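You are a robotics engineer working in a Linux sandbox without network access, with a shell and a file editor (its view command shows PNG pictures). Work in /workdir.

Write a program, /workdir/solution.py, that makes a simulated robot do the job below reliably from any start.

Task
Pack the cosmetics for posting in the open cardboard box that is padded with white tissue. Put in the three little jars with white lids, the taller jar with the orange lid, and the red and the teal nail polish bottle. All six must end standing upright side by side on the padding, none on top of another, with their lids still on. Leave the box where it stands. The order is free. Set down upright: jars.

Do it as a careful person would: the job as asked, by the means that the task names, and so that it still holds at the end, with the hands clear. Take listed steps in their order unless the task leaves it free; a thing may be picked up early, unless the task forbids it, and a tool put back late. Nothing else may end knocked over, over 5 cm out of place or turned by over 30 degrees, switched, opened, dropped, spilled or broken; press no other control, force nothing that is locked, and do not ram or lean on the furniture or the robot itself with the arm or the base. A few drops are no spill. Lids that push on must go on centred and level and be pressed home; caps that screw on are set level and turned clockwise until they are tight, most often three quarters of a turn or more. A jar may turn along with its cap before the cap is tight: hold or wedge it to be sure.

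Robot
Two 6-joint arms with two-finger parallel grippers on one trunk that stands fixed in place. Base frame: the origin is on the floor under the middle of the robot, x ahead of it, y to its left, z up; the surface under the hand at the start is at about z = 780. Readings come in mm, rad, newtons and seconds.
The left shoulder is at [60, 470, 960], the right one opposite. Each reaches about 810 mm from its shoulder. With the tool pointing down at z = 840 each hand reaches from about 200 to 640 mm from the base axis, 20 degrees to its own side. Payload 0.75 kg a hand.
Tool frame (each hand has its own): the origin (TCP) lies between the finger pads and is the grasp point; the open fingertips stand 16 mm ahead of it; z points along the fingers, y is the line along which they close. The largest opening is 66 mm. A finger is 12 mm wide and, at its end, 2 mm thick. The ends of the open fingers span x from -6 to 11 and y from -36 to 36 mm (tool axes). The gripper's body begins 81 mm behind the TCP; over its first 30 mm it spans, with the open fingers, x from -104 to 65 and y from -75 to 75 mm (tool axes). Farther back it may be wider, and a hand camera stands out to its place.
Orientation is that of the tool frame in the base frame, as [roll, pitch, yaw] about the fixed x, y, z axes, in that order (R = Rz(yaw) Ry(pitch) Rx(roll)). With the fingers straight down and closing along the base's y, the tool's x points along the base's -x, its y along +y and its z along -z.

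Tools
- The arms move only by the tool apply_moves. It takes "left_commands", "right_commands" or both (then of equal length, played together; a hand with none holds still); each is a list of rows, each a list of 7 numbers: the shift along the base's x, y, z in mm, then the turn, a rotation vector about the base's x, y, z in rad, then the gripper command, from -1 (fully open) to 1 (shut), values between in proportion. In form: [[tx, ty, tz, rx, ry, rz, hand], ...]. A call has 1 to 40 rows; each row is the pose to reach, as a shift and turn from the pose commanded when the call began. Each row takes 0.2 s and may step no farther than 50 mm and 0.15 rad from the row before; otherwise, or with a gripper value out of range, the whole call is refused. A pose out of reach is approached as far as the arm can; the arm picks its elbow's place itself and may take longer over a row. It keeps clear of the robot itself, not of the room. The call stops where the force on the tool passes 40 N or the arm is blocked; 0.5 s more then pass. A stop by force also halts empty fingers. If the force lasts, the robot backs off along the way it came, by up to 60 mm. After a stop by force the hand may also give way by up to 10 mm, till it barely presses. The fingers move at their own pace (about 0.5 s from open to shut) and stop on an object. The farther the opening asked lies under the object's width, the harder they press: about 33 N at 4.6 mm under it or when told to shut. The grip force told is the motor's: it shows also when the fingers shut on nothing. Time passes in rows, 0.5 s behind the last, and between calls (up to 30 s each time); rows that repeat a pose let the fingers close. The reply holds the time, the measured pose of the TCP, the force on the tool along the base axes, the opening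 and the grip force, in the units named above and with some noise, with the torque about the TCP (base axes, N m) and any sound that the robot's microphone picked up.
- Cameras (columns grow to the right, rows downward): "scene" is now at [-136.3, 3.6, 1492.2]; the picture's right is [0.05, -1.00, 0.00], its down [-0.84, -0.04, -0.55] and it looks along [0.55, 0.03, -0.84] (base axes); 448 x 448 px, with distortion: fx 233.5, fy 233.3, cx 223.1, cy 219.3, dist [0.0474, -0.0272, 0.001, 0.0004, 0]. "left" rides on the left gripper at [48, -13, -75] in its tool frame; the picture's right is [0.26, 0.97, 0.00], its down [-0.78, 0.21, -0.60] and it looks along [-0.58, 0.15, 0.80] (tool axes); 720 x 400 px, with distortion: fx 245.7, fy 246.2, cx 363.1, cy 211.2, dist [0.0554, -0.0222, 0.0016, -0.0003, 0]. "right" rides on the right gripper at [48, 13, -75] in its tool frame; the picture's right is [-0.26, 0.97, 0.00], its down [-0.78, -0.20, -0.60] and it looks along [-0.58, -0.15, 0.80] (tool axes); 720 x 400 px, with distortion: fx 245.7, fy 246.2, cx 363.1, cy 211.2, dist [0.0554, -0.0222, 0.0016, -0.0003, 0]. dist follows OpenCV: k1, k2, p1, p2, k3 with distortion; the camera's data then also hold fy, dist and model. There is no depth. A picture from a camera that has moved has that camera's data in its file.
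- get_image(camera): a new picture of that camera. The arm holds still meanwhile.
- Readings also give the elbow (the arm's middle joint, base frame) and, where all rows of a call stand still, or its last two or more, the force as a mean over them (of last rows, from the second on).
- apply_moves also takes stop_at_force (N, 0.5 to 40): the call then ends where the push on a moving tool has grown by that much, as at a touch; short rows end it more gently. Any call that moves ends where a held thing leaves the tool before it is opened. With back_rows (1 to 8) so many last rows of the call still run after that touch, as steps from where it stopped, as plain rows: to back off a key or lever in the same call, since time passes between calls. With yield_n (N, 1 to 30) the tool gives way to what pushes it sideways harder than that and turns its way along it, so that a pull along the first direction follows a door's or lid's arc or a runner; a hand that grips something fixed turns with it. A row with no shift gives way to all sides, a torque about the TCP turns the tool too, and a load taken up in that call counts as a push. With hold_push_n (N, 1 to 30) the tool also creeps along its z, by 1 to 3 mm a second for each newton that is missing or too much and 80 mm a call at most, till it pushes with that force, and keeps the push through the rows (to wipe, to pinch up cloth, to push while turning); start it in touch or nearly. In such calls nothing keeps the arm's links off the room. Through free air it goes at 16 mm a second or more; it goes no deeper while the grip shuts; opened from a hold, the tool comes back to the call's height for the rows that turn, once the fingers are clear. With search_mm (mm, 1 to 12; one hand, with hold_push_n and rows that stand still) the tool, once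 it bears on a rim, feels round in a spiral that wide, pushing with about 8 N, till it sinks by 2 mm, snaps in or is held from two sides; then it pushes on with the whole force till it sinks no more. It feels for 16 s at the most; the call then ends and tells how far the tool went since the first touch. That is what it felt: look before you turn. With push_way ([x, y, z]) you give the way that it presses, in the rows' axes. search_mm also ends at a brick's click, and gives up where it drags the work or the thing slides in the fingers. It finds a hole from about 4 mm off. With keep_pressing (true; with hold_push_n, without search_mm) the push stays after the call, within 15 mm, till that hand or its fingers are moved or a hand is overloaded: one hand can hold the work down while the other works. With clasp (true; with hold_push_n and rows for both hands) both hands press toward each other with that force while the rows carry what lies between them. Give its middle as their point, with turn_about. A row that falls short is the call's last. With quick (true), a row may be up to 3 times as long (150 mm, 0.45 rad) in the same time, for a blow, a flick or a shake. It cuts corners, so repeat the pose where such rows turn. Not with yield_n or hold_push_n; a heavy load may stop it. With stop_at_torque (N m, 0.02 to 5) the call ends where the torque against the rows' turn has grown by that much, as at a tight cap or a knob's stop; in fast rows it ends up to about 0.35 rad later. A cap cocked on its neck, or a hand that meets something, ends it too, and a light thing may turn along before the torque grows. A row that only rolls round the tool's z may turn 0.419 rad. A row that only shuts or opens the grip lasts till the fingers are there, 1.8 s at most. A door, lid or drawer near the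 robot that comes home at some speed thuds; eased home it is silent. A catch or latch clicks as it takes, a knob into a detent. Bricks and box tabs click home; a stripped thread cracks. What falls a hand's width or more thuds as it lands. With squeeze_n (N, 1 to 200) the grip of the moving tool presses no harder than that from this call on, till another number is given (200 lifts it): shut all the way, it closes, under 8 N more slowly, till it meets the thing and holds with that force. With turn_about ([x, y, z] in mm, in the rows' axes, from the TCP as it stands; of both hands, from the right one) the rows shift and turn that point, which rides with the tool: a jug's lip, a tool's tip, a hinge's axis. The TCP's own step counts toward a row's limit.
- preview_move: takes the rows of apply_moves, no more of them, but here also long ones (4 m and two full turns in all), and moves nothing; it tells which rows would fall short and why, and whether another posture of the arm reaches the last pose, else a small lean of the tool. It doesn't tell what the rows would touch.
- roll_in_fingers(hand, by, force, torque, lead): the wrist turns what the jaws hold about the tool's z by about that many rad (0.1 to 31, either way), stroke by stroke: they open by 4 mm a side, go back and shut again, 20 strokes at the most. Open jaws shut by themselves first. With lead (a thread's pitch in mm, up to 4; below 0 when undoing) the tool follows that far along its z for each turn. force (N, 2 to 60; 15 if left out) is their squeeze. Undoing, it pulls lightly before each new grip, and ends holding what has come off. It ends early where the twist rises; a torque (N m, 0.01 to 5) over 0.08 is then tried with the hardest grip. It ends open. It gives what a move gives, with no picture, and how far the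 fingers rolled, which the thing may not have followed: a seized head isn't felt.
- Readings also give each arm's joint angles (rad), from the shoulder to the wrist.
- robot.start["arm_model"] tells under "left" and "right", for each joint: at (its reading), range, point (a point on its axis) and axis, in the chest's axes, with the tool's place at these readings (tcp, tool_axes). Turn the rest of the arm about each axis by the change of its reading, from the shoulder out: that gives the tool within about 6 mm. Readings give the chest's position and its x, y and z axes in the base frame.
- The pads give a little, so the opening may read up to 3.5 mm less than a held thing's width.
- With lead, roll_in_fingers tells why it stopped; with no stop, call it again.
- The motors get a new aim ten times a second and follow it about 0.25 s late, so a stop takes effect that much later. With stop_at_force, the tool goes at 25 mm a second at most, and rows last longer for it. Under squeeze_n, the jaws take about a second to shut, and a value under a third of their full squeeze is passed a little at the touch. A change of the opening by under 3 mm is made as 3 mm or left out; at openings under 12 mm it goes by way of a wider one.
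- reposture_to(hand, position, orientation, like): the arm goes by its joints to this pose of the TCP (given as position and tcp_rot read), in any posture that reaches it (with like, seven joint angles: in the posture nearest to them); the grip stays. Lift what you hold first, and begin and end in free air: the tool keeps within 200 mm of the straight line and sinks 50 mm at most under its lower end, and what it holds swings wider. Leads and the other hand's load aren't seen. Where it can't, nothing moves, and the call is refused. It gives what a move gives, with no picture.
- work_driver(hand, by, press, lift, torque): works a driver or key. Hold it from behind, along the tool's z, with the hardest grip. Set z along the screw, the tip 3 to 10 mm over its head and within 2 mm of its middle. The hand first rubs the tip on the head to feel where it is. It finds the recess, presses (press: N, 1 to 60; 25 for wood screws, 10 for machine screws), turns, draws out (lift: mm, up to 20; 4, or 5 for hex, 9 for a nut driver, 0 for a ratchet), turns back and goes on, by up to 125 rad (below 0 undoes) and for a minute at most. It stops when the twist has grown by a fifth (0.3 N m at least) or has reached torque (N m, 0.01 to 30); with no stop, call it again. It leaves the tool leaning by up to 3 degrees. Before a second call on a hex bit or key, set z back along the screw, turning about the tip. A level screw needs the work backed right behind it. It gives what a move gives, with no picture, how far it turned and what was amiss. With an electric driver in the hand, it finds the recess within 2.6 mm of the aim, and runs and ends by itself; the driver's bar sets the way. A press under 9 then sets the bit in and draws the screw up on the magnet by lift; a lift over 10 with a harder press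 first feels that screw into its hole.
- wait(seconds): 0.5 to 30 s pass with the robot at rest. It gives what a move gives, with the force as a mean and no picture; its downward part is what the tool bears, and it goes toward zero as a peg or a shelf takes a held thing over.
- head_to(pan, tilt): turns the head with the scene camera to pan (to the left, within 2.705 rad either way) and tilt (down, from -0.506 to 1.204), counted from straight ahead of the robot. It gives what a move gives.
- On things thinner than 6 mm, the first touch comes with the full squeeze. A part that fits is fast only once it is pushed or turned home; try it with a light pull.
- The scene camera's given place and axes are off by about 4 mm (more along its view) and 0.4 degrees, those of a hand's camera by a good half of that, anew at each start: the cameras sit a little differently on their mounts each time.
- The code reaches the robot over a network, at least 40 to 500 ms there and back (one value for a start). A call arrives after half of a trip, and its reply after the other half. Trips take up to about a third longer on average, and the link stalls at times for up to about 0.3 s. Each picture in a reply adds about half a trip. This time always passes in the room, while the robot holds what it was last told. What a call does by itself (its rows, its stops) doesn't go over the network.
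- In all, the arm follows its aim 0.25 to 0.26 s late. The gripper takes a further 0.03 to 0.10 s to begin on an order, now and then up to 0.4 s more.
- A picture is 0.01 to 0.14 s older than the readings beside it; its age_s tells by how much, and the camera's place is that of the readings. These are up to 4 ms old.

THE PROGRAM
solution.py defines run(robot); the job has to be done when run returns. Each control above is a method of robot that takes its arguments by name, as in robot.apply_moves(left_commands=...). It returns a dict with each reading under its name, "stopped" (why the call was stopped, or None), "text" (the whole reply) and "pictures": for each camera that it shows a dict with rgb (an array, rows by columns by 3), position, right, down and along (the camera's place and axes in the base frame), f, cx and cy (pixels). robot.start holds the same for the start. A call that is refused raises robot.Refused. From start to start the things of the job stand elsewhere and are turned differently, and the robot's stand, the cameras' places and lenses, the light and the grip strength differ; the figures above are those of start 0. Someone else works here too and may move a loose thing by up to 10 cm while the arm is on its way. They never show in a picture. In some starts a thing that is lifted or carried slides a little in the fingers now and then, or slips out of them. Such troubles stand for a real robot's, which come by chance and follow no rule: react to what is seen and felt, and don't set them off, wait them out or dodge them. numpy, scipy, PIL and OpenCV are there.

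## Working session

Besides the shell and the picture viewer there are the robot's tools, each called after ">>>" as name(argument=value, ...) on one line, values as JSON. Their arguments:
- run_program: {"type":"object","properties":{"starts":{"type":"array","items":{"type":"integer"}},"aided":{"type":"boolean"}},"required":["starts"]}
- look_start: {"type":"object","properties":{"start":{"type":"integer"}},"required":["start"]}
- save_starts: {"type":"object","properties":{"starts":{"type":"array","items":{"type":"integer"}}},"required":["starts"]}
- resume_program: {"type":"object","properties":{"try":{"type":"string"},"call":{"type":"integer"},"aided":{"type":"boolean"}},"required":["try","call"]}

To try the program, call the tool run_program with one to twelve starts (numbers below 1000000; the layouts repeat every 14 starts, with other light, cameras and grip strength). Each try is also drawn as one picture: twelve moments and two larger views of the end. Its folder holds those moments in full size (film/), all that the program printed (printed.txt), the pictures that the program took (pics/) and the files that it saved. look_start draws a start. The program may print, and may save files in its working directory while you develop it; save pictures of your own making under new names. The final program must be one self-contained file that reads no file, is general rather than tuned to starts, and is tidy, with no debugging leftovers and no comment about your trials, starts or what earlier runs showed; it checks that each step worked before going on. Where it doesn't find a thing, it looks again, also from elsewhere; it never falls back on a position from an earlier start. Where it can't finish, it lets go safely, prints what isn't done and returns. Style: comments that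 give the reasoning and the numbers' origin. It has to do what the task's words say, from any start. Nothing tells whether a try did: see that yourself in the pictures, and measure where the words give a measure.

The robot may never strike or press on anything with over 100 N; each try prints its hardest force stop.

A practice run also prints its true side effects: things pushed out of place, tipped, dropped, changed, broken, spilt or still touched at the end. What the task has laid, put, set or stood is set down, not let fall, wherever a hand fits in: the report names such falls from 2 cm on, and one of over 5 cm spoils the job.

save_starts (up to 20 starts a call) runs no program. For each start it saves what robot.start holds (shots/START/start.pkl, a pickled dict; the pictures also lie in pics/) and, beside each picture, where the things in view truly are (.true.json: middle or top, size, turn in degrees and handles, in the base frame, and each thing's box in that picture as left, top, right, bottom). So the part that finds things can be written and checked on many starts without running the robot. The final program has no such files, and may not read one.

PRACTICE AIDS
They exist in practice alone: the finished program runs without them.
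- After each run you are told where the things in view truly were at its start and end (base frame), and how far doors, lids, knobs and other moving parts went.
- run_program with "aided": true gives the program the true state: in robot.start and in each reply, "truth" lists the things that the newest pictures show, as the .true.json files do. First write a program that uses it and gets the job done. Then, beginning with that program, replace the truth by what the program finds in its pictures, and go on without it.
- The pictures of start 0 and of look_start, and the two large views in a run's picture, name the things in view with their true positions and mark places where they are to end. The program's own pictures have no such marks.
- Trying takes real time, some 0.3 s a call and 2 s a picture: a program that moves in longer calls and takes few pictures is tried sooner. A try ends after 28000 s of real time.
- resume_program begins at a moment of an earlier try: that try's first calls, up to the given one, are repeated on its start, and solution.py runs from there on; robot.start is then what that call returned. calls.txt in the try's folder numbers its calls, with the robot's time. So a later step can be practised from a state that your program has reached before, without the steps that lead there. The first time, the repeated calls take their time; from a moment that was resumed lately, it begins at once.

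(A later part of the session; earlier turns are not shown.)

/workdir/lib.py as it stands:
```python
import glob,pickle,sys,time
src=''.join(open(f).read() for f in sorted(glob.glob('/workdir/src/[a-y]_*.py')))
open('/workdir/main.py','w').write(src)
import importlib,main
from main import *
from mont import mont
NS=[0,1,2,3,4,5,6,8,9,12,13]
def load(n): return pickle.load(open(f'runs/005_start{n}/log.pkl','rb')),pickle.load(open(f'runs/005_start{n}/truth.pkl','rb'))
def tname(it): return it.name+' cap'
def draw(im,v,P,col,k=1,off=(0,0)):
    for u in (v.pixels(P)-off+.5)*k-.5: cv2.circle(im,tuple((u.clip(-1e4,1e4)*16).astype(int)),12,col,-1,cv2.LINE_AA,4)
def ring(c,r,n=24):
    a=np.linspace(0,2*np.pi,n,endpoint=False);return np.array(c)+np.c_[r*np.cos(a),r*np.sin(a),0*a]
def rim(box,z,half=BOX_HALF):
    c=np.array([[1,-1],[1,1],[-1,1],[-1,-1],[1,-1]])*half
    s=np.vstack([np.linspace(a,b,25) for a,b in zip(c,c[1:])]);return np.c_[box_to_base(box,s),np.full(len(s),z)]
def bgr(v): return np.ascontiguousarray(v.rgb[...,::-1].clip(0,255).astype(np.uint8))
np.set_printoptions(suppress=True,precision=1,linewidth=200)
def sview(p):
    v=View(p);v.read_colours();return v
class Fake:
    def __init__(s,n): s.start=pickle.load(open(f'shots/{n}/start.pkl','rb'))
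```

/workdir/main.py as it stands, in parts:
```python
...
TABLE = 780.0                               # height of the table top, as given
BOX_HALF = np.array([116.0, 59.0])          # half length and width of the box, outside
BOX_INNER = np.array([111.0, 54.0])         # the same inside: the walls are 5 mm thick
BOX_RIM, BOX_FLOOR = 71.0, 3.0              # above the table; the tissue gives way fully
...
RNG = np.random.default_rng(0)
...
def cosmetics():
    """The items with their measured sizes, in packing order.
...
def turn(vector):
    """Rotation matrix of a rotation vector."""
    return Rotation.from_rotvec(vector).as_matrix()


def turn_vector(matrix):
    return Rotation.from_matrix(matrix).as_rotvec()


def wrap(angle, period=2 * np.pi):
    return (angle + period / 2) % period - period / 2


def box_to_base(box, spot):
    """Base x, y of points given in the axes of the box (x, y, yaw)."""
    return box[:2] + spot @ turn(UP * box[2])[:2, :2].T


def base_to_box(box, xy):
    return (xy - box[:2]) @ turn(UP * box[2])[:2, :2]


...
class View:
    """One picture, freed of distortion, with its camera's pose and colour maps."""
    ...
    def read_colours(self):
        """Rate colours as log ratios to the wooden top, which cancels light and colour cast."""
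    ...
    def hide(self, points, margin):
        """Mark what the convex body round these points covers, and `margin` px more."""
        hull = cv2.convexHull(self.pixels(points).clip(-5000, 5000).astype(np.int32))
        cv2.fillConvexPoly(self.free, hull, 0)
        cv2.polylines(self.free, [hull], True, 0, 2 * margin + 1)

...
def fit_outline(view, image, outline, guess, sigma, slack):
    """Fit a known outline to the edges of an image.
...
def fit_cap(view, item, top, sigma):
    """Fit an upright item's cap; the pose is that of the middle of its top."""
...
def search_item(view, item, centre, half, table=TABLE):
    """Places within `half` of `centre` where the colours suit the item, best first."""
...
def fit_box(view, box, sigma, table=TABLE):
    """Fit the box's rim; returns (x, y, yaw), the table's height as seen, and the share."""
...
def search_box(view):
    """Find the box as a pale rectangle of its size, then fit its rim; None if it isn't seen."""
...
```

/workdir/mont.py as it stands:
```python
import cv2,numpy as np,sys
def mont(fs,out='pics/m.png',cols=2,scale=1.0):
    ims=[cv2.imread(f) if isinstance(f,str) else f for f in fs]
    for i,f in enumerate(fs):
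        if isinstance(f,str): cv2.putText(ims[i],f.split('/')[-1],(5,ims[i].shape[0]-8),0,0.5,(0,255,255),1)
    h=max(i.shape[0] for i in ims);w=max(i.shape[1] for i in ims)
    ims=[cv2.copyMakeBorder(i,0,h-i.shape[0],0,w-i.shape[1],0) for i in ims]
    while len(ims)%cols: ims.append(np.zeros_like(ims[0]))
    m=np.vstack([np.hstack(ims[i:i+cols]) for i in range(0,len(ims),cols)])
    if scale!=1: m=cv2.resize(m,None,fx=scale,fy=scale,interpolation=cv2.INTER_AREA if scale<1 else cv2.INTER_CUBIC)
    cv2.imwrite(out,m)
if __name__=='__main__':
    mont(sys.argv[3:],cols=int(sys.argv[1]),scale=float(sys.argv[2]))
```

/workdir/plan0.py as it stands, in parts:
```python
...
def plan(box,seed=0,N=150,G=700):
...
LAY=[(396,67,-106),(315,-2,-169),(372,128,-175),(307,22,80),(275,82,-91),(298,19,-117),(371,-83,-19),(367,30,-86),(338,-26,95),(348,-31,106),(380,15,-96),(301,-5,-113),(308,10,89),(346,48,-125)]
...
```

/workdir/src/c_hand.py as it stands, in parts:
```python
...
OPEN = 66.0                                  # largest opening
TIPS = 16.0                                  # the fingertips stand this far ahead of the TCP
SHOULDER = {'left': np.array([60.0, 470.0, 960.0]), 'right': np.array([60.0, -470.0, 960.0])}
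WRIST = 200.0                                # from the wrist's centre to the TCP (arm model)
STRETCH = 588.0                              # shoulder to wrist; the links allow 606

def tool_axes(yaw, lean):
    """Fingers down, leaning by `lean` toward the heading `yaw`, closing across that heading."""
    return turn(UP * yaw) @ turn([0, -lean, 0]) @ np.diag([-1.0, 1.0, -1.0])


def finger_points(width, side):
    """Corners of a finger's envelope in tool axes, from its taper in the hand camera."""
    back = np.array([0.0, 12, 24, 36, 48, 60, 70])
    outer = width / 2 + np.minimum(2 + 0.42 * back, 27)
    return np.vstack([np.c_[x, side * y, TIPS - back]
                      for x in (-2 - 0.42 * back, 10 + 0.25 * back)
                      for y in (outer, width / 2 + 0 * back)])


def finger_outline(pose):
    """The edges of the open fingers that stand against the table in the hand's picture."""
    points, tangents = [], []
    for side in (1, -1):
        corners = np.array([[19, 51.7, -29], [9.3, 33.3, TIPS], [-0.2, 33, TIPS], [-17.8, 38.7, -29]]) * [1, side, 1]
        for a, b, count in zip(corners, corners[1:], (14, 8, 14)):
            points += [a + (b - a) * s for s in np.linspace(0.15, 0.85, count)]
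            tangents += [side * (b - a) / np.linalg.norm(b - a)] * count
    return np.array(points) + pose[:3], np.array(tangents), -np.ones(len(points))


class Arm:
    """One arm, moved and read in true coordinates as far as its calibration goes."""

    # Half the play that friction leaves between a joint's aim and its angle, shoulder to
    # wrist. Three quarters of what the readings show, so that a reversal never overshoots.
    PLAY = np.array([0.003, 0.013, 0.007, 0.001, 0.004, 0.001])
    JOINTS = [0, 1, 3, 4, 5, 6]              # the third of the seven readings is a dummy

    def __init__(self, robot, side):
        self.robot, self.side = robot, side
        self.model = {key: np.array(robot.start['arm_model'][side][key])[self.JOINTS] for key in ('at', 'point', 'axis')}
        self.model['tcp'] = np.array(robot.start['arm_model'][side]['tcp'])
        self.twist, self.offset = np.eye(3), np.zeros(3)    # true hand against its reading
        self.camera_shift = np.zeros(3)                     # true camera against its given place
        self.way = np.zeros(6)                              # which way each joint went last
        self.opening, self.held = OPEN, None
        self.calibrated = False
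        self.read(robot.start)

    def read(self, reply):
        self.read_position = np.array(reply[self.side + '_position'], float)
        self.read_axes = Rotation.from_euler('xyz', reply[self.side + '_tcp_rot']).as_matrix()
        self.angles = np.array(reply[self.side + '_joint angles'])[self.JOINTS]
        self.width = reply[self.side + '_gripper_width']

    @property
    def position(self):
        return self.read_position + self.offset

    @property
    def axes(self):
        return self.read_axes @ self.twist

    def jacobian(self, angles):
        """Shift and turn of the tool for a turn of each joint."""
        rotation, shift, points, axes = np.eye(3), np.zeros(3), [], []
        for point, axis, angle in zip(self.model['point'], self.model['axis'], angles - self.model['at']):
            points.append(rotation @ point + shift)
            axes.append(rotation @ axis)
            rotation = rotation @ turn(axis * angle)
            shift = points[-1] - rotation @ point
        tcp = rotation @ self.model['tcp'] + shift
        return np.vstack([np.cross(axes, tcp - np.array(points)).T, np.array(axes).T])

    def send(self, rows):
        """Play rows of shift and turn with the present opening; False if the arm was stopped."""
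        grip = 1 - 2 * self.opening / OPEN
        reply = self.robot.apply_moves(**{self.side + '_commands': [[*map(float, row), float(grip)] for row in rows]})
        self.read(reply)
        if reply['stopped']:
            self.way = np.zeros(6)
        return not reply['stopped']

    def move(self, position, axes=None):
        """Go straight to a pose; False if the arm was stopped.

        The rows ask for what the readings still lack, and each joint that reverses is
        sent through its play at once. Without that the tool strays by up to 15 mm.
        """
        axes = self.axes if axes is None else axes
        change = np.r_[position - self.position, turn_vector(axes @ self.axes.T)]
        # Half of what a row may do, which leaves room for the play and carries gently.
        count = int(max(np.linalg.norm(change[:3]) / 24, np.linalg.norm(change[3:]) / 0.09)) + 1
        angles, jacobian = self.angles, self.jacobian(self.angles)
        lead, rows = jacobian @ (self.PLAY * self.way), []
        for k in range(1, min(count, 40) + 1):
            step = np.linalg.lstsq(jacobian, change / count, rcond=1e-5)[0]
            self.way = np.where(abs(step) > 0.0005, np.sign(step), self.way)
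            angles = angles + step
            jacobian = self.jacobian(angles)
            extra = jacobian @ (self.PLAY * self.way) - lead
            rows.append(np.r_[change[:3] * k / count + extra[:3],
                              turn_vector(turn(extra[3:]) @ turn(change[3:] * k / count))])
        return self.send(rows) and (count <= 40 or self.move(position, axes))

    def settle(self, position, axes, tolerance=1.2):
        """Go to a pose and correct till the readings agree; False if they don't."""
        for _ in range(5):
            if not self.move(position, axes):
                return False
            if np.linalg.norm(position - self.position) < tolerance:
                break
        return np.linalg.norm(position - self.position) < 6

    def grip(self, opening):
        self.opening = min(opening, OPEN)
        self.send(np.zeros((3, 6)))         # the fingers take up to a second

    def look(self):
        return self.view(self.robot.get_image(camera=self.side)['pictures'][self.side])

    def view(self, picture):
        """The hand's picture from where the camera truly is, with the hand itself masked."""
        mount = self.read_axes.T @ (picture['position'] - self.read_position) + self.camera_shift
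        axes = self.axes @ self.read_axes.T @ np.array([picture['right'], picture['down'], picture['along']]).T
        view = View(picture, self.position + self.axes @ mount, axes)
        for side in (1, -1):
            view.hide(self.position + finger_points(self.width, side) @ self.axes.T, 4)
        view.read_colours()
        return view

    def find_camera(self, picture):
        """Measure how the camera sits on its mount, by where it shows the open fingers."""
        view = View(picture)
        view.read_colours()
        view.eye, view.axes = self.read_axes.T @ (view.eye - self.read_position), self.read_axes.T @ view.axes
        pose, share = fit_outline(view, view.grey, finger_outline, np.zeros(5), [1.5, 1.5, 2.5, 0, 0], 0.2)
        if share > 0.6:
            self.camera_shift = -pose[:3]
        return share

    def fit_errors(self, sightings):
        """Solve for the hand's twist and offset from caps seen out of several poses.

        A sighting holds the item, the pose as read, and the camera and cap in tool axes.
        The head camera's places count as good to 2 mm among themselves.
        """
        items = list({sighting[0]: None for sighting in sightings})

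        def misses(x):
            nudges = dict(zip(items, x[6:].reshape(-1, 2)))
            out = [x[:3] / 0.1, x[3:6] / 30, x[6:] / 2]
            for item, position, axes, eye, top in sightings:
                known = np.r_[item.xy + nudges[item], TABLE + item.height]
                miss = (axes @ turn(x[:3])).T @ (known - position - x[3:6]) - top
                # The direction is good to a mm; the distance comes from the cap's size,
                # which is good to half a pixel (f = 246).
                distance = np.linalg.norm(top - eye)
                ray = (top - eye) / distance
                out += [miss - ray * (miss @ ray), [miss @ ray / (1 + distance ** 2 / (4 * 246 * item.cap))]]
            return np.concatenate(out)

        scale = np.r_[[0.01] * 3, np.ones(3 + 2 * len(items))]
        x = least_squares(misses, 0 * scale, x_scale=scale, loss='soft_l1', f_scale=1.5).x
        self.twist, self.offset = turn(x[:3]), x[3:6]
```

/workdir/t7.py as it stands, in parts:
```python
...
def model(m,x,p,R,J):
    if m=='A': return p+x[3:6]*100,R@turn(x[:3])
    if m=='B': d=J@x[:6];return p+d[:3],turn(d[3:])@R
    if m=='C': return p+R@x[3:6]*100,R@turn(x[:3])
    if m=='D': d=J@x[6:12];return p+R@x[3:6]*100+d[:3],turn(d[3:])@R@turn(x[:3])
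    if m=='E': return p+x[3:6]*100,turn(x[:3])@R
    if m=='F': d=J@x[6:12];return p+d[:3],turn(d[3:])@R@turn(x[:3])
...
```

```bash
cd /workdir && python - <<'E'
s=open('src/c_hand.py').read()
i=s.index('class Arm:')
head=s[:i].replace("[[19, 51.7, -29], [9.3, 33.3, TIPS], [-0.2, 33, TIPS], [-17.8, 38.7, -29]]","[[18, 51.7, -29], [8.3, 33.3, TIPS], [-1.2, 33, TIPS], [-18.8, 38.7, -29]]")
head=head[:head.index('def finger_points')]+'''def finger_points(width, side):
    """Points on a finger's back in tool axes, from its taper in the hand's pictures."""
    back = np.arange(0.0, 71, 10)
    y = side * (width / 2 + np.minimum(2 + 0.42 * back, 27))
    return np.vstack([np.c_[x, y, TIPS - back] for x in (-3 - 0.42 * back, 3 - 0.1 * back, 9 + 0.25 * back)])


def hand_points(width):
    """Points on the fingers, their rail, the camera and the bracket opposite it."""
    body = [(x, y, -81) for x in (-32, 30) for y in (-75, -40, 40, 75)]
    body += [(x, y, z) for x, z in ((65, -70), (45, -70), (-104, -81), (-70, -81)) for y in (-22, 22)]
    return np.vstack([finger_points(width, 1), finger_points(width, -1), body])


'''+head[head.index('def finger_outline'):]
open('src/c_hand.py','w').write(head+'''class Arm:
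    """One arm, moved and read in true coordinates as far as its calibration goes."""

    # Half the play that friction leaves between a joint's aim and its angle, shoulder to
    # wrist. Three quarters of what the readings show, so that a reversal doesn't overshoot.
    PLAY = np.array([0.003, 0.013, 0.007, 0.001, 0.004, 0.001])
    JOINTS = [0, 1, 3, 4, 5, 6]              # the third of the seven readings is a dummy

    def __init__(self, robot, side):
        self.robot, self.side = robot, side
        self.model = robot.start['arm_model'][side]
        self.zero_errors = np.zeros(6)       # true angle less reading, for each joint
        self.offset = np.zeros(3)            # shift into the frame of the head camera
        self.camera_shift = np.zeros(3)      # true place of the camera less the given one
        self.sightings = []
        self.way = np.zeros(6)               # which way each joint went last
        self.opening = OPEN
        self.read(robot.start)

    def chain(self, angles):
        """Place and axes of the tool at these joint angles, and the Jacobian."""
        rotation, shift, points, axes = np.eye(3), np.zeros(3), [], []
        for joint, angle in zip(self.JOINTS, angles):
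            point, axis = np.array(self.model['point'][joint]), np.array(self.model['axis'][joint])
            points.append(rotation @ point + shift)
            axes.append(rotation @ axis)
            rotation = rotation @ turn(axis * (angle - self.model['at'][joint]))
            shift = points[-1] - rotation @ point
        tcp = rotation @ self.model['tcp'] + shift
        return tcp, rotation, np.vstack([np.cross(axes, tcp - np.array(points)).T, np.array(axes).T])

    def true_pose(self, reading, zero_errors, offset):
        position, axes, angles = reading
        told, true = self.chain(angles), self.chain(angles + zero_errors)
        return position + true[0] - told[0] + offset, true[1] @ told[1].T @ axes

    def read(self, reply):
        self.angles = np.array(reply[self.side + '_joint angles'])[self.JOINTS]
        self.reading = (np.array(reply[self.side + '_position'], float),
                        Rotation.from_euler('xyz', reply[self.side + '_tcp_rot']).as_matrix(), self.angles)
        self.position, self.axes = self.true_pose(self.reading, self.zero_errors, self.offset)
        self.width = reply[self.side + '_gripper_width']

    def send(self, rows):
        """Play rows of shift and turn with the present opening; False if the arm was stopped."""
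        grip = 1 - 2 * self.opening / OPEN
        reply = self.robot.apply_moves(**{self.side + '_commands': [[*map(float, row), float(grip)] for row in rows]})
        self.read(reply)
        if reply['stopped']:
            self.way = np.zeros(6)
        return not reply['stopped']

    def move(self, position, axes):
        """Go straight to a pose; False if the arm was stopped.

        The rows ask for what the readings still lack, and each joint that reverses is
        sent through its play at once. Without that the tool strays by up to 15 mm.
        """
        shift, rotation = position - self.position, turn_vector(axes @ self.axes.T)
        # About half of what a row may do, which leaves room for the play and carries gently.
        count = int(max(np.linalg.norm(shift) / 24, np.linalg.norm(rotation) / 0.08)) + 1
        angles, rows = self.angles, []
        first, first_aim = self.chain(angles + self.zero_errors), self.chain(angles + self.PLAY * self.way)
        for part in np.arange(1, min(count, 40) + 1) / count:
            before = angles
            for _ in range(2):
                tcp, turned, jacobian = self.chain(angles + self.zero_errors)
                lack = np.r_[first[0] + part * shift - tcp, turn_vector(turn(part * rotation) @ first[1] @ turned.T)]
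                # The slight damping only tells where the arm is stretched or the wrist straight.
                jacobian, lack = jacobian * ARM_WEIGHTS[:, None], lack * ARM_WEIGHTS
                angles = angles + np.linalg.solve(jacobian.T @ jacobian + 30 * np.eye(6), jacobian.T @ lack)
            self.way = np.where(abs(angles - before) > 0.0005, np.sign(angles - before), self.way)
            aim = self.chain(angles + self.PLAY * self.way)
            rows.append(np.r_[aim[0] - first_aim[0], turn_vector(aim[1] @ first_aim[1].T)])
        return self.send(rows) and (count <= 40 or self.move(position, axes))

    def settle(self, position, axes, tolerance=1.2):
        """Go to a pose and correct till the readings agree; False if they don't."""
        for _ in range(5):
            if not self.move(position, axes):
                return False
            if np.linalg.norm(position - self.position) < tolerance:
                break
        return np.linalg.norm(position - self.position) < max(tolerance, 6)

    def lower(self, xy, axes, z, fine_below):
        """Go straight down to `z` or to a touch; True at a touch.

        The force readings are blurred by friction, but a touch is plain in the height,
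        which stops following. The soft joints press 1.4 N for each mm that it lacks.
        """
        lack = 0.0
        while self.position[2] > z + 1:
            height = self.position[2]
            step = min(np.clip(height - fine_below, 4, 11), max(height - z, 2))
            if not self.move(np.r_[xy, height - step], axes):
                return True
            gone = height - self.position[2]
            lack = 0.0 if gone > step - 1 else lack + step - gone
            if lack > 6 and gone < 0.4 * step:
                # Take the push back, or the hand would drop when the fingers open.
                self.send([[0, 0, lack - 1, 0, 0, 0]])
                return True
        return False

    def grip(self, opening):
        self.opening = min(opening, OPEN)
        self.send(np.zeros((3, 6)))         # the fingers take up to a second

    def picture(self):
        return self.robot.get_image(camera=self.side)['pictures'][self.side]

    def mount(self, picture):
        """The camera's given place and axes in tool axes."""
        position, axes, _ = self.reading
        return (axes.T @ (picture['position'] - position),
                axes.T @ np.array([picture['right'], picture['down'], picture['along']]).T)

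    def view(self, picture):
        """The hand's picture from where the camera truly is, with the fingers masked."""
        eye, axes = self.mount(picture)
        view = View(picture, self.position + self.axes @ (eye + self.camera_shift), self.axes @ axes)
        for side in (1, -1):
            finger = np.vstack([finger_points(self.width, side), [-19, side * (self.width / 2 + 4), -29]])
            view.hide(self.position + finger @ self.axes.T, 6)
        view.read_colours()
        return view

    def find_camera(self, picture):
        """How far the camera is off its given place, by where it shows the open fingers."""
        view = self.view(picture)
        view.eye, view.axes = self.mount(picture)
        view.free[:] = 1
        pose, _ = fit_outline(view, view.grey, finger_outline, np.zeros(5), [1.5, 1.5, 2.5, 0, 0], 0.2)
        return -pose[:3]

    def learn(self, view, tops):
        """Refit the joints' zero errors to all caps seen so far and to these {item: top}.

        Constant errors in the joints explain the hand's true pose to about a millimetre.
        The head camera's places count as good to 2 mm among themselves.
        """
        eye = self.axes.T @ (view.eye - self.position)
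        self.sightings.append((self.reading, eye, [
            ((*item.xy, TABLE + item.height), item.cap, self.axes.T @ (top - self.position)) for item, top in tops.items()]))
        places = sorted({cap[0] for sighting in self.sightings for cap in sighting[2]})
        # What each unknown may come to: the joints' errors, the offset, each place's error.
        spread = np.r_[np.radians([1.2, 1, 1.2, 2, 2.5, 3]), 10, 10, 1.5, [2] * 2 * len(places)]

        def misses(x):
            values, out = x * spread, [x]
            for reading, eye, caps in self.sightings:
                position, axes = self.true_pose(reading, values[:6], values[6:9])
                for place, radius, top in caps:
                    nudge = values[9:].reshape(-1, 2)[places.index(place)]
                    miss = axes.T @ (np.r_[nudge, 0] + place - position) - top
                    # The direction is good to a mm; the distance comes from the cap's
                    # radius, which is good to a quarter of a pixel.
                    distance = np.linalg.norm(top - eye)
                    ray = (top - eye) / distance
                    blur = 1 + distance ** 2 / (4 * view.focal[0] * radius)
                    out += [miss - ray * (miss @ ray), [miss @ ray / blur]]
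            return np.concatenate(out)

        values = least_squares(misses, 0 * spread, loss='soft_l1', f_scale=2, max_nfev=15).x * spread
        self.zero_errors, self.offset = values[:6], values[6:9]
        self.position, self.axes = self.true_pose(self.reading, self.zero_errors, self.offset)
''')
s=open('src/c_hand.py').read()
s=s.replace("STRETCH = 588.0","ARM_WEIGHTS = np.array([1, 1, 1, WRIST, WRIST, WRIST])   # makes turns count like shifts\nSTRETCH = 588.0")
open('src/c_hand.py','w').write(s)
E
cat > src/d_plan.py <<'E'


# ----------------------------------------------------------------- planning
# The hand comes straight down, and all it could hit are upright prisms. So only its
# lowest pose needs checking. Poses come in arrays, heights are above the table.

CARRY = 20.0          # a carried thing's foot clears what it passes by this much


def prism_gap(beside, above):
    """Distance from a prism, given how far a point is beside it and above its top."""
    return np.where((beside > 0) & (above > 0), np.sqrt(beside ** 2 + above ** 2), np.maximum(beside, above))


def posed(points, x, y, z, yaw, lean):
    """x, y and z of the hand's points, one row for each pose as in tool_axes."""
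    ahead = np.outer(np.sin(lean), points[:, 2]) - np.outer(np.cos(lean), points[:, 0])
    down = np.outer(np.cos(lean), points[:, 2]) + np.outer(np.sin(lean), points[:, 0])
    cos, sin = np.cos(yaw)[:, None], np.sin(yaw)[:, None]
    return (np.reshape(x, (-1, 1)) + ahead * cos - points[:, 1] * sin,
            np.reshape(y, (-1, 1)) + ahead * sin + points[:, 1] * cos, z - down)


def item_gap(hand, item, x, y, foot):
    """The hand's distance from a standing item; a bottle is narrow above its shoulder."""
    distance = np.sqrt((hand[0] - np.reshape(x, (-1, 1))) ** 2 + (hand[1] - np.reshape(y, (-1, 1))) ** 2)
    gap = prism_gap(distance - item.cap, hand[2] - foot - item.height)
    if item.radius > item.cap:
        gap = np.minimum(gap, prism_gap(distance - item.radius, hand[2] - foot - item.cap_low))
    return gap.min(1)


def wall_gap(hand, inside):
    """The distance from the walls of a hand given in the box's axes, inside or outside it."""
    u, v = abs(hand[0]), abs(hand[1])
    if inside:
        return prism_gap(np.minimum(BOX_INNER[0] - u, BOX_INNER[1] - v), hand[2] - BOX_RIM).min(1)
    return prism_gap(np.maximum(u - BOX_HALF[0], v - BOX_HALF[1]), hand[2] - BOX_RIM).min(1)


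def posture(shoulder, x, y, z, yaw, lean):
    """What is left of the arm's reach, and how far the hand is turned from the arm's line."""
    x, y = x - shoulder[0], y - shoulder[1]
    back = WRIST * np.sin(lean)
    stretch = np.sqrt((x - back * np.cos(yaw)) ** 2 + (y - back * np.sin(yaw)) ** 2
                      + (TABLE + z + WRIST * np.cos(lean) - shoulder[2]) ** 2)
    return STRETCH - stretch, wrap(yaw - np.arctan2(y, x))


def risk(gaps, roll, lean):
    """One number to minimise: each 3 mm less of a gap counts e times more.

    Upright hands are liked a little better, and the wrist stays within 2 rad of its 3.
    """
    return (sum(np.exp(-np.clip(gap, -60, 60) / 3) for gap in gaps)
            + 0.05 * lean ** 2 + 0.003 * roll ** 2 + 10 * (abs(roll) - 2).clip(0))


def release_opening(item):
    return 2 * item.cap + 8      # the pads come clear by 4 mm a side


def packing_risk(plans, box, todo, shoulders, packed):
    """Risk of each plan: an array of (u, v, yaw, lean) for each item, in the box's axes."""
    total = 0
    standing = [(item, *item.spot) for item in packed]
    for item, shoulder, (u, v, yaw, lean) in zip(todo, shoulders, plans.transpose(1, 2, 0)):
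        hand = posed(hand_points(release_opening(item)).astype(plans.dtype), u, v, BOX_FLOOR + item.grip, yaw, lean)
        gaps = [wall_gap(hand, True), np.minimum(BOX_INNER[0] - abs(u), BOX_INNER[1] - abs(v)) - item.radius - 1]
        for other, x, y in standing:
            gaps += [item_gap(hand, other, x, y, BOX_FLOOR), np.hypot(u - x, v - y) - item.radius - other.radius - 1]
        spare, roll = posture(np.r_[base_to_box(box, shoulder[:2]), shoulder[2]],
                              u, v, BOX_RIM + 4 + CARRY + item.grip, yaw, lean)
        total = total + risk(gaps + [spare + 6], roll, lean)
        standing.append((item, u, v))
    return total


def plan_packing(box, todo, shoulders, packed, leans, hint=None):
    """Choose spot, heading and lean for all items still to pack, by evolving many plans.

    `leans` holds each item's least and greatest lean, `hint` an earlier plan.
    Returns the best plan, in the box's axes, and its risk.
    """
    count, rounds = 96, 200 * len(todo) // (1 if hint is None else 4)
    each = np.arange(count)
    headings = [np.arctan2(*-base_to_box(box, shoulder[:2])[::-1]) for shoulder in shoulders]

    def fresh():
        plans = RNG.uniform(-1, 1, (count, len(todo), 4)) * [85, 30, 1.5, 0.4]
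        plans[..., 2] += headings
        return plans

    def rate(plans):
        plans[..., 3] = plans[..., 3].clip(*np.transpose(leans))
        return packing_risk(plans.astype(np.float32), box, todo, shoulders, packed)

    plans = fresh()
    if hint is not None:
        plans[:count // 4] = hint
    risks = rate(plans)
    for step in range(rounds):
        trial = plans.copy()
        one, other = RNG.integers(0, len(todo), (2, count))
        kind = RNG.random(count)
        nudges = RNG.normal(size=plans.shape) * [20, 12, 0.6, 0.15] * np.exp(RNG.uniform(-3, 0, (count, 1, 1)))
        nudges *= RNG.random(plans.shape) < 0.6
        # Mostly one item is nudged; else it is placed anew, two swap spots, or all are nudged.
        trial[each, one] += nudges[each, one]
        trial[kind > 0.8] += nudges[kind > 0.8] / 4
        anew, swap = kind < 0.1, (kind > 0.1) & (kind < 0.2)
        trial[anew, one[anew]] = fresh()[anew, one[anew]]
        trial[swap, one[swap], :2] = plans[swap, other[swap], :2]
        trial[swap, other[swap], :2] = plans[swap, one[swap], :2]
        trial_risks = rate(trial)
        better = trial_risks < risks
        plans[better], risks[better] = trial[better], trial_risks[better]
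        if step > rounds / 3 and step % (rounds // 12) == 0:      # the better half multiplies
            keep = np.tile(np.argsort(risks)[:count // 2], 2)
            plans, risks = plans[keep], risks[keep]
    return plans[risks.argmin()], float(risks.min())
E
cat > t8.py <<'E'
from lib import *
from plan0 import LAY
its=cosmetics();sh=[SHOULDER['left']]*3+[SHOULDER['right']]*3
for n,(x,y,a) in enumerate(LAY):
    out=[];t=time.time()
    for k in range(3):
        box=np.array([x,y,np.radians(a)]);X,F=plan_packing(box,its,sh,[],[(-.2,.55)]*6);out.append((F,X))
    X=min(out,key=lambda o:o[0])[1]
    print(n,f'{(time.time()-t)/3:.1f}s',[round(o[0],2) for o in out],' '.join(f'({u:.0f},{v:.0f},{np.degrees(wrap(p)):.0f},{np.degrees(t):.0f})' for u,v,p,t in X))
E
python t8.py
```

```text
0 2.8s [0.75, 0.75, 0.71] (-43,-25,90,-11) (21,-22,91,-11) (-57,22,107,20) (47,25,107,28) (-6,18,169,29) (77,-20,136,25)
1 2.8s [0.4, 0.43, 0.41] (-49,-23,90,-7) (17,-23,90,-11) (-17,21,93,13) (-75,21,-96,13) (40,24,-90,-10) (75,-18,-45,1)
2 2.8s [1.02, 0.92, 0.79] (-34,26,90,12) (-25,-23,90,-6) (-78,-0,180,-6) (60,-23,-112,31) (75,22,-87,23) (19,14,-124,31)
3 2.6s [0.44, 0.45, 0.47] (-19,-22,-90,10) (47,-23,-90,11) (16,22,-89,-10) (79,17,12,24) (-40,24,-89,2) (-75,-17,-38,2)
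4 2.4s [0.73, 0.75, 0.69] (-23,-24,90,-11) (46,24,-85,-11) (-58,15,117,19) (-5,23,105,29) (25,-21,-87,-11) (77,-20,135,18)
5 2.4s [0.41, 0.44, 0.42] (-50,24,89,11) (15,22,89,11) (-21,-21,90,-10) (-78,-18,-145,29) (35,-24,-91,7) (74,16,140,4)
6 2.3s [1.8, 1.77, 1.85] (16,-0,-0,31) (-38,-22,-72,17) (-58,24,-90,8) (54,-28,90,-4) (-85,-20,176,-8) (72,19,119,17)
7 2.3s [0.61, 0.67, 0.55] (8,-22,90,-10) (36,23,86,11) (-26,19,97,12) (-58,-21,-167,31) (-79,22,134,32) (74,-17,-141,2)
8 2.3s [0.5, 0.49, 0.67] (20,24,-90,-10) (-13,-21,-98,13) (50,-21,94,-10) (80,22,43,31) (-34,24,-90,-3) (-72,-15,45,5)
9 2.3s [0.65, 0.59, 0.58] (16,22,-90,-9) (39,-24,90,-9) (-29,-15,-118,21) (-65,26,-90,-10) (-81,-20,-8,1) (76,18,-40,10)
10 2.2s [0.62, 0.65, 0.58] (16,20,89,9) (-10,-23,89,-11) (-47,21,96,13) (76,26,95,-2) (-79,-20,-167,31) (53,-20,-110,1)
11 2.3s [0.55, 0.43, 0.45] (-48,-24,89,-11) (17,-24,92,-11) (-19,21,93,16) (-78,16,171,19) (35,24,-90,-5) (75,-17,-145,-4)
12 2.3s [0.47, 0.47, 0.44] (-15,23,-91,-11) (19,-21,99,-11) (49,23,-92,-7) (77,-21,-47,26) (-32,-24,-90,11) (-75,10,-2,-6)
13 2.2s [0.58, 0.72, 0.54] (-35,26,90,12) (30,22,90,11) (-5,-20,90,-4) (81,19,-180,-0) (58,-24,91,-1) (-70,-14,-172,32)
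```

```bash
cd /workdir && sed -i 's/+ 0.05 \* lean \*\* 2/+ 0.3 * lean ** 2/' src/d_plan.py && cat > src/e_job.py <<'E'


# ------------------------------------------------------------------ the job

PARK = {'left': np.array([300.0, 380.0, 1060.0]), 'right': np.array([300.0, -380.0, 1060.0])}
LEANS = (-0.2, 0.55)      # farther back the hand hides the item, farther on the camera gets low
HOVER = 40.0              # TCP above a cap for the aiming look: the tips clear it by 24 mm


class Surprise(Exception):
    """Something is not as expected, so the table has to be looked over anew."""


class Job:
    def __init__(self, robot):
        self.robot = robot
        self.arms = {side: Arm(robot, side) for side in ('left', 'right')}
        self.items = cosmetics()
        self.box = None
        self.plan = {}            # item: (arm, [u, v, yaw, lean])
        self.held = None

    def on_table(self):
        return [item for item in self.items if item.xy is not None]

    def packed(self):
        return [item for item in self.items if item.spot is not None]

    def nearest_arm(self, item):
        return self.arms['left' if item.xy[1] > 0 else 'right']

    def travel(self, arm, position, yaw, lean, height):
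        """Rise to `height`, cross over to `position` and go down to it."""
        start = np.r_[arm.position[:2], max(height, arm.position[2])]
        over = np.r_[position[:2], max(height, position[2])]
        legs = [(start, arm.axes)] if height > arm.position[2] + 8 else []
        # The wrist can't turn through its back, so a wide turn goes by way of the middle.
        radial = [np.arctan2(*(p - SHOULDER[arm.side])[1::-1]) for p in (start, (start + over) / 2, over)]
        rolls = wrap(np.arctan2(-arm.axes[0, 1], arm.axes[1, 1]) - radial[0]), wrap(yaw - radial[2])
        if abs(rolls[0] - rolls[1]) > 2:
            legs.append(((start + over) / 2, tool_axes(radial[1] + np.mean(rolls), lean)))
        legs.append((over, tool_axes(yaw, lean)))
        if over[2] > position[2] + 1:
            legs.append((position, tool_axes(yaw, lean)))
        for leg in legs:
            if not arm.move(*leg):
                raise Surprise('the %s arm was stopped on its way' % arm.side)

    def park(self, arm):
        if np.linalg.norm(arm.position - PARK[arm.side]) > 40:
            lean = np.arcsin(arm.axes[2, 0]) * -1 if self.held else 0.0
            self.travel(arm, PARK[arm.side], 0.0, lean, TABLE + 160)

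    def survey(self):
        """Find the box and the items that stand on the table with the head camera."""
        for arm in self.arms.values():
            self.park(arm)
        view = View(self.robot.get_image(camera='scene')['pictures']['scene'])
        view.read_colours()
        self.box = search_box(view)
        loose = [item for item in self.items if item.spot is None and item is not self.held]
        for colour in ('white', 'red', 'teal', 'orange'):
            group = [item for item in loose if item.colour == colour]
            if not group:
                continue
            found = []
            for xy, score in search_item(view, group[0], *WORK_AREA):
                if score > 0.35 and (abs(base_to_box(self.box, xy)) > BOX_HALF).any() and len(found) < len(group):
                    pose, share = fit_cap(view, group[0], np.r_[xy, TABLE + group[0].height], [4, 4, 0, 0, 0.1 * (colour == 'white')])
                    if share > 0.7:
                        found.append(pose)
            found.sort(key=lambda pose: pose[4])
            for item, pose in zip(group, found):
                top = view.eye + (pose[:3] - view.eye) * (TABLE + item.height - view.eye[2]) / (pose[2] - view.eye[2])
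                item.xy = top[:2]
        log('survey', self.box, [(i.name, i.xy) for i in self.items])

    def sight(self, view, item, within):
        """The middle of the item's top as a hand's view shows it near its known place, or None."""
        for xy, _ in search_item(view, item, item.xy, within)[:2]:
            pose, share = fit_cap(view, item, np.r_[xy, TABLE + item.height], [3, 3, 8, 0, 0])
            log('   sight', item.name, pose[:3] - np.r_[item.xy, TABLE + item.height], round(share, 2))
            if share > 0.7:
                return pose[:3]
        return None

    def calibrate(self, arm):
        """Look at the arm's own items from three postures and learn its errors from them."""
        group = [item for item in self.on_table() if self.nearest_arm(item) is arm]
        middle = np.mean([item.xy for item in group], axis=0)
        top = TABLE + max(item.height for item in group)
        radial = np.arctan2(*(middle - SHOULDER[arm.side][:2])[::-1])
        shifts = []
        for height, roll, lean in ((190, 0.0, 0.0), (130, 0.9, 0.0), (150, -0.6, 0.3)):
            # The camera's clear band lies 0.13 rad beyond the fingers' line.
            axes = tool_axes(radial + roll, lean)
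            ray = axes @ [-0.13, 0, 1]
            eye = np.r_[middle, top] - ray * (height + 75) / -ray[2]
            self.travel(arm, eye - axes @ [48, 0, -75], radial + roll, lean, 0)
            picture = arm.picture()
            shifts.append(arm.find_camera(picture))
            arm.camera_shift = np.median(shifts, axis=0)
            view = arm.view(picture)
            tops = {item: self.sight(view, item, 20 if arm.sightings else 40) for item in group}
            arm.learn(view, {item: top for item, top in tops.items() if top is not None})
        log('calib', arm.side, np.degrees(arm.zero_errors), arm.offset, np.array(shifts))

    def replan(self):
        todo = [item for item in self.items if item.xy is not None]
        arms = [self.nearest_arm(item) for item in todo]
        shoulders = [SHOULDER[arm.side] + arm.offset for arm in arms]
        plan, risk_ = plan_packing(self.box, todo, shoulders, self.packed(), [LEANS] * len(todo))
        self.plan = {item: (arm, step) for item, arm, step in zip(todo, arms, plan)}
        log('plan', round(risk_, 2), plan * [1, 1, 57.3, 57.3])

    def pick_yaw(self, arm, item, lean, opening):
        """The heading that leaves most room round the hand at the item's place."""
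        yaw = np.radians(np.arange(-180, 180, 5.0))
        lean = np.full_like(yaw, lean)
        spot = base_to_box(self.box, item.xy)
        spare, roll = posture(SHOULDER[arm.side] + arm.offset, *item.xy, 115 + item.grip, yaw, lean)
        gaps = [spare + 6]
        for width, z in ((opening, item.grip), (OPEN, item.height + HOVER)):
            hand = posed(hand_points(width), *spot, z, yaw - self.box[2], lean)
            gaps.append(wall_gap(hand, False) - 4)
            gaps += [item_gap(hand, other, *base_to_box(self.box, other.xy), 0) - 4 for other in self.on_table() if other is not item]
        risks = risk(gaps, roll, lean)
        log('   pick gap', np.min(gaps, 0)[risks.argmin()] + 4, 'roll', np.degrees(roll[risks.argmin()]))
        return yaw[risks.argmin()]

    def pick(self, arm, item, lean):
        opening = min(2 * item.cap + 18, OPEN)
        yaw = self.pick_yaw(arm, item, lean, opening)
        axes = tool_axes(yaw, lean)
        arm.opening = OPEN
        self.travel(arm, np.r_[item.xy, TABLE + item.height + HOVER], yaw, lean, TABLE + 145)
        view = arm.look()
        top = self.sight(view, item, 14)
        if top is None:
            raise Surprise('the %s is not where it stood' % item.name)
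        seen = arm.axes.T @ (top - arm.position)
        arm.learn(view, {item: top})
        top = arm.position + arm.axes @ seen
        log('   top', top - np.r_[item.xy, TABLE + item.height])
        z = (top[2] + TABLE + item.height) / 2 - item.height + item.grip
        xy = top[:2] - PAD * axes[:2, 0]
        arm.opening = opening
        arm.settle(np.r_[xy, arm.position[2] - 8], axes, 2)
        if arm.lower(xy, axes, z, z + 4):
            raise Surprise('the fingers met something on the way down to the %s' % item.name)
        view = arm.look()
        pose, share = fit_cap(view, item, top, [3, 3, 3, 0, 0])
        log('   at grasp', arm.axes.T @ (pose[:3] - arm.position), round(share, 2), 'pos err', arm.position - np.r_[xy, z])
        arm.grip(0)
        log('   width', arm.width)
        if abs(arm.width - 2 * item.cap + 1.5) > 3:
            arm.grip(opening)
            raise Surprise('the fingers did not close on the %s' % item.name)
        self.in_hand = arm.axes.T @ (pose[:3] - arm.position) * [1, 0, 1]
        self.held, item.xy = item, None

    def place(self, arm, item, step):
        u, v, yaw, lean = step
        yaw += self.box[2]
        axes = tool_axes(yaw, lean)
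        low = TABLE + BOX_RIM + 4 + CARRY + item.grip
        high = max([low] + [TABLE + other.height + CARRY + item.grip for other in self.on_table() if other.height > BOX_RIM + 4 and item.height > 50])
        xy = box_to_base(self.box, np.array([u, v])) - PAD * axes[:2, 0]
        arm.move(arm.position + 12 * UP, arm.axes)
        self.travel(arm, np.r_[xy, low], yaw, lean, high)
        view = arm.look()
        top = arm.position + arm.axes @ self.in_hand
        pose, share = fit_cap(view, item, top, [3, 3, 5, 0, 0])
        log('   in hand', arm.axes.T @ (pose[:3] - top), round(share, 2), 'width', arm.width)
        if arm.width < 2 * item.cap - 5:
            raise Surprise('the %s has slipped out' % item.name)
        angles = np.linspace(0, 2 * np.pi, 16)
        view.hide(np.array([top + [r * np.cos(a), r * np.sin(a), z] for a in angles for r, z in ((item.cap, 0), (item.radius, -item.cap_low), (item.radius, -item.height))]), 5)
        box, table, share = fit_box(view, self.box, [5, 5, 3, 0.03, 0])
        log('   box', np.r_[box[:2] - self.box[:2], table - TABLE, np.degrees(box[2] - self.box[2])], round(share, 2))
        if share < 0.6:
            raise Surprise('the box is not where it stood')
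        axes = turn(UP * (box[2] - self.box[2])) @ axes
        xy = box_to_base(box, np.array([u, v])) - PAD * axes[:2, 0]
        arm.settle(np.r_[xy, arm.position[2] - 4], axes, 2)
        floor = TABLE + BOX_FLOOR + item.grip
        touch = arm.lower(xy, axes, floor - 15, floor + 10)
        log('   touch', touch, arm.position - np.r_[xy, floor])
        item.spot = base_to_box(box, arm.position[:2] + PAD * axes[:2, 0])
        arm.grip(release_opening(item))
        log('   opened', arm.position - np.r_[xy, floor])
        self.held = None
        xy = arm.position[:2]
        arm.move(np.r_[xy, arm.position[2] + 10], axes)
        log('   up', arm.position - np.r_[xy, floor])
        arm.move(np.r_[xy, TABLE + max(BOX_RIM, item.height) + HOVER], axes)
        log('   up', arm.position - np.r_[xy, floor])
        arm.grip(OPEN)
        view = arm.look()
        top = np.r_[box_to_base(box, item.spot), TABLE + BOX_FLOOR + item.height]
        pose, share = fit_cap(view, item, top, [3, 3, 3, 0, 0])
        log('   stands', pose[:3] - top, round(share, 2))

    def run(self):
        self.robot.head_to(pan=0.0, tilt=0.95)
        self.survey()
        for arm in self.arms.values():
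            self.calibrate(arm)
            self.park(arm)
        self.replan()
        for _ in range(10):
            if not self.on_table():
                break
            item = self.on_table()[0]
            arm, step = self.plan[item]
            for other in self.arms.values():
                if other is not arm:
                    self.park(other)
            log(item.name, step * [1, 1, 57.3, 57.3])
            try:
                self.pick(arm, item, step[3])
                self.place(arm, item, step)
            except Surprise as surprise:
                print(surprise)
                log('SURPRISE', surprise)
                if self.held:
                    break
                self.survey()
                self.replan()
        for arm in self.arms.values():
            self.park(arm)
        self.robot.get_image(camera='scene')


def run(robot):
    Job(robot).run()
E
sed -i 's/^TIPS = 16.0 .*/&\nPAD = 2.0                                    # the middle of the pads lies this far along the tool'"'"'s x/' src/c_hand.py
cat > src/z_dev.py <<'E'


import pickle, time, traceback
np.set_printoptions(suppress=True, precision=1, linewidth=250)
LINES = []
def log(*a):
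    LINES.append('[%d] ' % len(CALLS) + ' '.join(('%.2f' % x if isinstance(x, float) else str(x)) for x in a).replace('\n', '').replace('array', ''))
CALLS = []
class Recorder:
    def __init__(s, r): s.r = r; s.start = r.start; s.Refused = r.Refused
    def __getattr__(s, name):
        def f(**k):
            o = getattr(s.r, name)(**k); CALLS.append((name, k, o))
            if o.get('stopped'): log('STOPPED', o['stopped'])
            return o
        return f
_run = run
def run(robot):
    t = time.time()
    try: _run(Recorder(robot))
    except Exception:
        log(traceback.format_exc()); print(traceback.format_exc()[-700:])
    log('END real %.0f s, clock' % (time.time() - t), [c[2]['clock'] for c in CALLS if 'clock' in c[2]][-1:])
    open('log.txt', 'w').write('\n'.join(LINES) + '\n')
    pickle.dump((robot.start, CALLS), open('calls.pkl', 'wb'))
E
cat > build.sh <<'E'
cat src/*.py > solution.py && python -m py_compile solution.py && wc -l solution.py
E
sh build.sh
```

```text
872 solution.py
```

>>> run_program(starts=[3], aided=true)

```text
start 3: the program ran to its end; ended at 46 s after 20 calls; force stops 0; side effects: none; picture: runs/006_start3/film.png
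truly, at the start (base frame, mm): eye cream jar middle [350.0, 190.0, 798.0], turned -90.0 degrees; tissue box top [307.0, 22.0, 783.0], turned 80.0 degrees; brow wax jar middle [260.0, 190.0, 793.0], turned -90.0 degrees; lip balm jar middle [300.0, 260.0, 791.0], turned -90.0 degrees; red nail polish bottle middle [350.0, -170.0, 809.0], turned -90.0 degrees; teal nail polish bottle middle [260.0, -170.0, 809.0], turned -90.0 degrees; night cream jar middle [300.0, -250.0, 822.0], turned -90.0 degrees; red nail polish cap middle [350.0, -170.0, 836.0], turned -90.0 degrees; teal nail polish cap middle [260.0, -170.0, 836.0], turned -90.0 degrees; night cream cap middle [300.0, -250.0, 862.0], turned -90.0 degrees; tissue box middle [307.0, 22.0, 816.0], turned 80.0 degrees; eye cream cap middle [350.0, 190.0, 813.0], turned -90.0 degrees; brow wax cap middle [260.0, 190.0, 803.0], turned -90.0 degrees; nail tip stand middle [510.0, -85.0, 797.0], turned -90.0 degrees; gel pot middle [510.0, -165.0, 793.0], turned -90.0 degrees; nail tip stand middle [510.0, -5.0, 797.0], turned -90.0 degrees
truly, at the end (base frame, mm): eye cream jar middle [350.0, 190.0, 798.0], turned -90.0 degrees; tissue box top [307.0, 22.0, 783.0], turned 80.0 degrees; brow wax jar middle [260.0, 190.0, 793.0], turned -90.0 degrees; lip balm jar middle [300.0, 260.0, 791.0], turned -90.0 degrees; red nail polish bottle middle [350.0, -170.0, 809.0], turned -90.0 degrees; teal nail polish bottle middle [260.0, -170.0, 809.0], turned -90.0 degrees; night cream jar middle [300.0, -250.0, 822.0], turned -90.0 degrees; lip balm cap middle [300.0, 260.0, 799.0], turned -90.0 degrees; brow wax cap middle [260.0, 190.0, 803.0], turned -90.0 degrees; eye cream cap middle [350.0, 190.0, 813.0],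 turned -90.0 degrees; hair roller middle [487.0, 245.0, 805.0], turned -90.0 degrees; hair roller middle [495.0, 345.0, 805.0], turned -90.0 degrees; night cream cap middle [300.0, -250.0, 862.0], turned -90.0 degrees; tissue box middle [307.0, 22.0, 816.0], turned 80.0 degrees; hair roller middle [538.0, 185.0, 805.0], turned -90.0 degrees; hair roller middle [550.0, 295.0, 805.0], turned -90.0 degrees
Traceback (most recent call last):
  File "solution.py", line 867, in run
    try: _run(Recorder(robot))
         ~~~~^^^^^^^^^^^^^^^^^
  File "solution.py", line 847, in run
    Job(robot).run()
    ~~~~~~~~~~~~~~^^
  File "solution.py", line 832, in run
    self.pick(arm, item, step[3])
    ~~~~~~~~~^^^^^^^^^^^^^^^^^^^^
  File "solution.py", line 748, in pick
    view = arm.look()
           ^^^^^^^^
AttributeError: 'Arm' object has no attribute 'look'
```

```bash
cd /workdir && cat runs/006_start3/log.txt | cut -c1-260 | head -30; python - <<'E'
s=open('src/c_hand.py').read()
s=s.replace('''    def mount(self, picture):''','''    def look(self):
        return self.view(self.picture())

    def mount(self, picture):''')
open('src/c_hand.py','w').write(s)
E
sh build.sh; wc -l src/*
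```

```text
[4] survey [294.5  22.1   1.4] [('lip balm', ([286. , 249.2])), ('brow wax', ([246.5, 181.3])), ('eye cream', ([334.8, 181.1])), ('red nail polish', ([ 336.4, -173.1])), ('teal nail polish', ([ 247. , -173.3])), ('night cream', ([ 286.3, -251. ]))]
[6]    sight lip balm [18.3 12.  -1.3] 1.00
[6]    sight brow wax [15.3 11.1 -3.1] 1.00
[6]    sight eye cream [17.3  8.1 -1.7] 1.00
[8]    sight lip balm [ 1.3  1.9 -1.4] 0.96
[8]    sight brow wax [ 0.4 -0.3  0.8] 1.00
[8]    sight eye cream [ 3.1 -0.7 -1.7] 1.00
[10]    sight lip balm [ 2.6  1.2 -0.1] 1.00
[10]    sight brow wax [ 1.1 -1.3 -0.1] 0.96
[10]    sight eye cream [ 3.2 -1.3  1.4] 1.00
[10] calib left [ 0.6 -0.4  0.1  0.3  0.3  1.9] [-10.2  -7.7   0.1] [[1.4 0.9 0.3] [0.3 0.6 0.2] [0.1 0.5 0.8]]
[13]    sight red nail polish [ 5.8 -7.7  2. ] 1.00
[13]    sight teal nail polish [  6.3 -11.    3.2] 0.81
[13]    sight night cream [ 11.6 -10.7   2.2] 0.83
[15]    sight red nail polish [ 3.   0.6 -0.5] 0.98
[15]    sight teal nail polish [ 2.6  3.1 -4.2] 0.81
[17]    sight red nail polish [ 1.   2.  -1.4] 1.00
[17]    sight night cream [ 1.8 -1.2 -2.4] 1.00
[17] calib right [ 0.3 -0.2  0.5 -0.  -2.6  2.1] [-16.7  -3.1   0.2] [[-0.5 -1.1  1.6] [-1.7 -1.7  3.9] [-1.2 -0.9  1.3]]
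[18] plan 0.55 [[-15.2  23.6 -90.  -10.9] [ 49.8  23.6 -91.3  -5.9] [ 20.3 -21.3 -90.5   9.4] [-34.4 -21.1  -0.4  -1.1] [ 79.  -17.6 -28.4  24.4] [-73.3  16.5 -44.8  10. ]]
[18] lip balm [-15.2  23.6 -90.  -10.9]
[18]    pick gap 18.28 roll 17.06
[20] Traceback (most recent call last):  File "solution.py", line 867, in run    try: _run(Recorder(robot))         ~~~~^^^^^^^^^^^^^^^^^  File "solution.py", line 847, in run    Job(robot).run()    ~~~~~~~~~~~~~~^^  File "solution.py", line 832, in run    sel
[20] END real 47 s, clock [45.4]
875 solution.py
   74 src/a_head.py
  206 src/b_see.py
  213 src/c_hand.py
  121 src/d_plan.py
  236 src/e_job.py
   25 src/z_dev.py
  875 total
```

>>> run_program(starts=[3], aided=true)

```text
start 3: the program ran to its end; ended at 285 s after 232 calls; force stops 0; side effects: none; picture: runs/007_start3/film.png
truly, at the start (base frame, mm): eye cream jar middle [350.0, 190.0, 798.0], turned -90.0 degrees; tissue box top [307.0, 22.0, 783.0], turned 80.0 degrees; brow wax jar middle [260.0, 190.0, 793.0], turned -90.0 degrees; lip balm jar middle [300.0, 260.0, 791.0], turned -90.0 degrees; red nail polish bottle middle [350.0, -170.0, 809.0], turned -90.0 degrees; teal nail polish bottle middle [260.0, -170.0, 809.0], turned -90.0 degrees; night cream jar middle [300.0, -250.0, 822.0], turned -90.0 degrees; red nail polish cap middle [350.0, -170.0, 836.0], turned -90.0 degrees; teal nail polish cap middle [260.0, -170.0, 836.0], turned -90.0 degrees; night cream cap middle [300.0, -250.0, 862.0], turned -90.0 degrees; tissue box middle [307.0, 22.0, 816.0], turned 80.0 degrees; eye cream cap middle [350.0, 190.0, 813.0], turned -90.0 degrees; brow wax cap middle [260.0, 190.0, 803.0], turned -90.0 degrees; nail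 tip stand middle [510.0, -85.0, 797.0], turned -90.0 degrees; gel pot middle [510.0, -165.0, 793.0], turned -90.0 degrees; nail tip stand middle [510.0, -5.0, 797.0], turned -90.0 degrees
truly, at the end (base frame, mm): tissue box top [307.0, 22.0, 783.0], turned 80.0 degrees; red nail polish bottle middle [324.0, -17.0, 812.0], turned -143.0 degrees; night cream jar middle [281.0, -44.0, 825.0], turned -93.0 degrees; hair roller middle [495.0, 345.0, 805.0], turned -90.0 degrees; brush soap middle [488.0, -350.0, 790.0], turned -90.0 degrees; hair roller middle [487.0, 245.0, 805.0], turned -90.0 degrees; straightener jaw middle [566.0, 435.0, 828.0], turned to 10.0 degrees (shut 10.0, open 0.0); hair roller middle [550.0, 295.0, 805.0], turned -90.0 degrees; teal nail polish cap middle [339.0, 98.0, 839.0], turned -16.0 degrees; rinsing bowl middle [585.0, -465.0, 825.0], turned -90.0 degrees; night cream cap middle [281.0, -44.0, 865.0], turned -93.0 degrees; hair roller middle [538.0, 185.0, 805.0], turned -90.0 degrees; heat mat middle [590.0, 435.0, 781.0], turned -90.0 degrees; gel pot middle [510.0, -165.0, 793.0], turned -90.0 degrees; hair straightener middle [593.0, 435.0, 799.0], turned -90.0 degrees; brow wax cap middle [292.0, 74.0, 806.0], turned -51.0 degrees
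truly, parts that move: straightener jaw turns from 10 (shut) to 0 (open) degrees: 10 at the start, 10 to 10 on the way, 10 at the end; nail kit drawer slides from 0 (shut) to 328 (open) mm: 0 at the start, 0 to 0 on the way, 0 at the end
```

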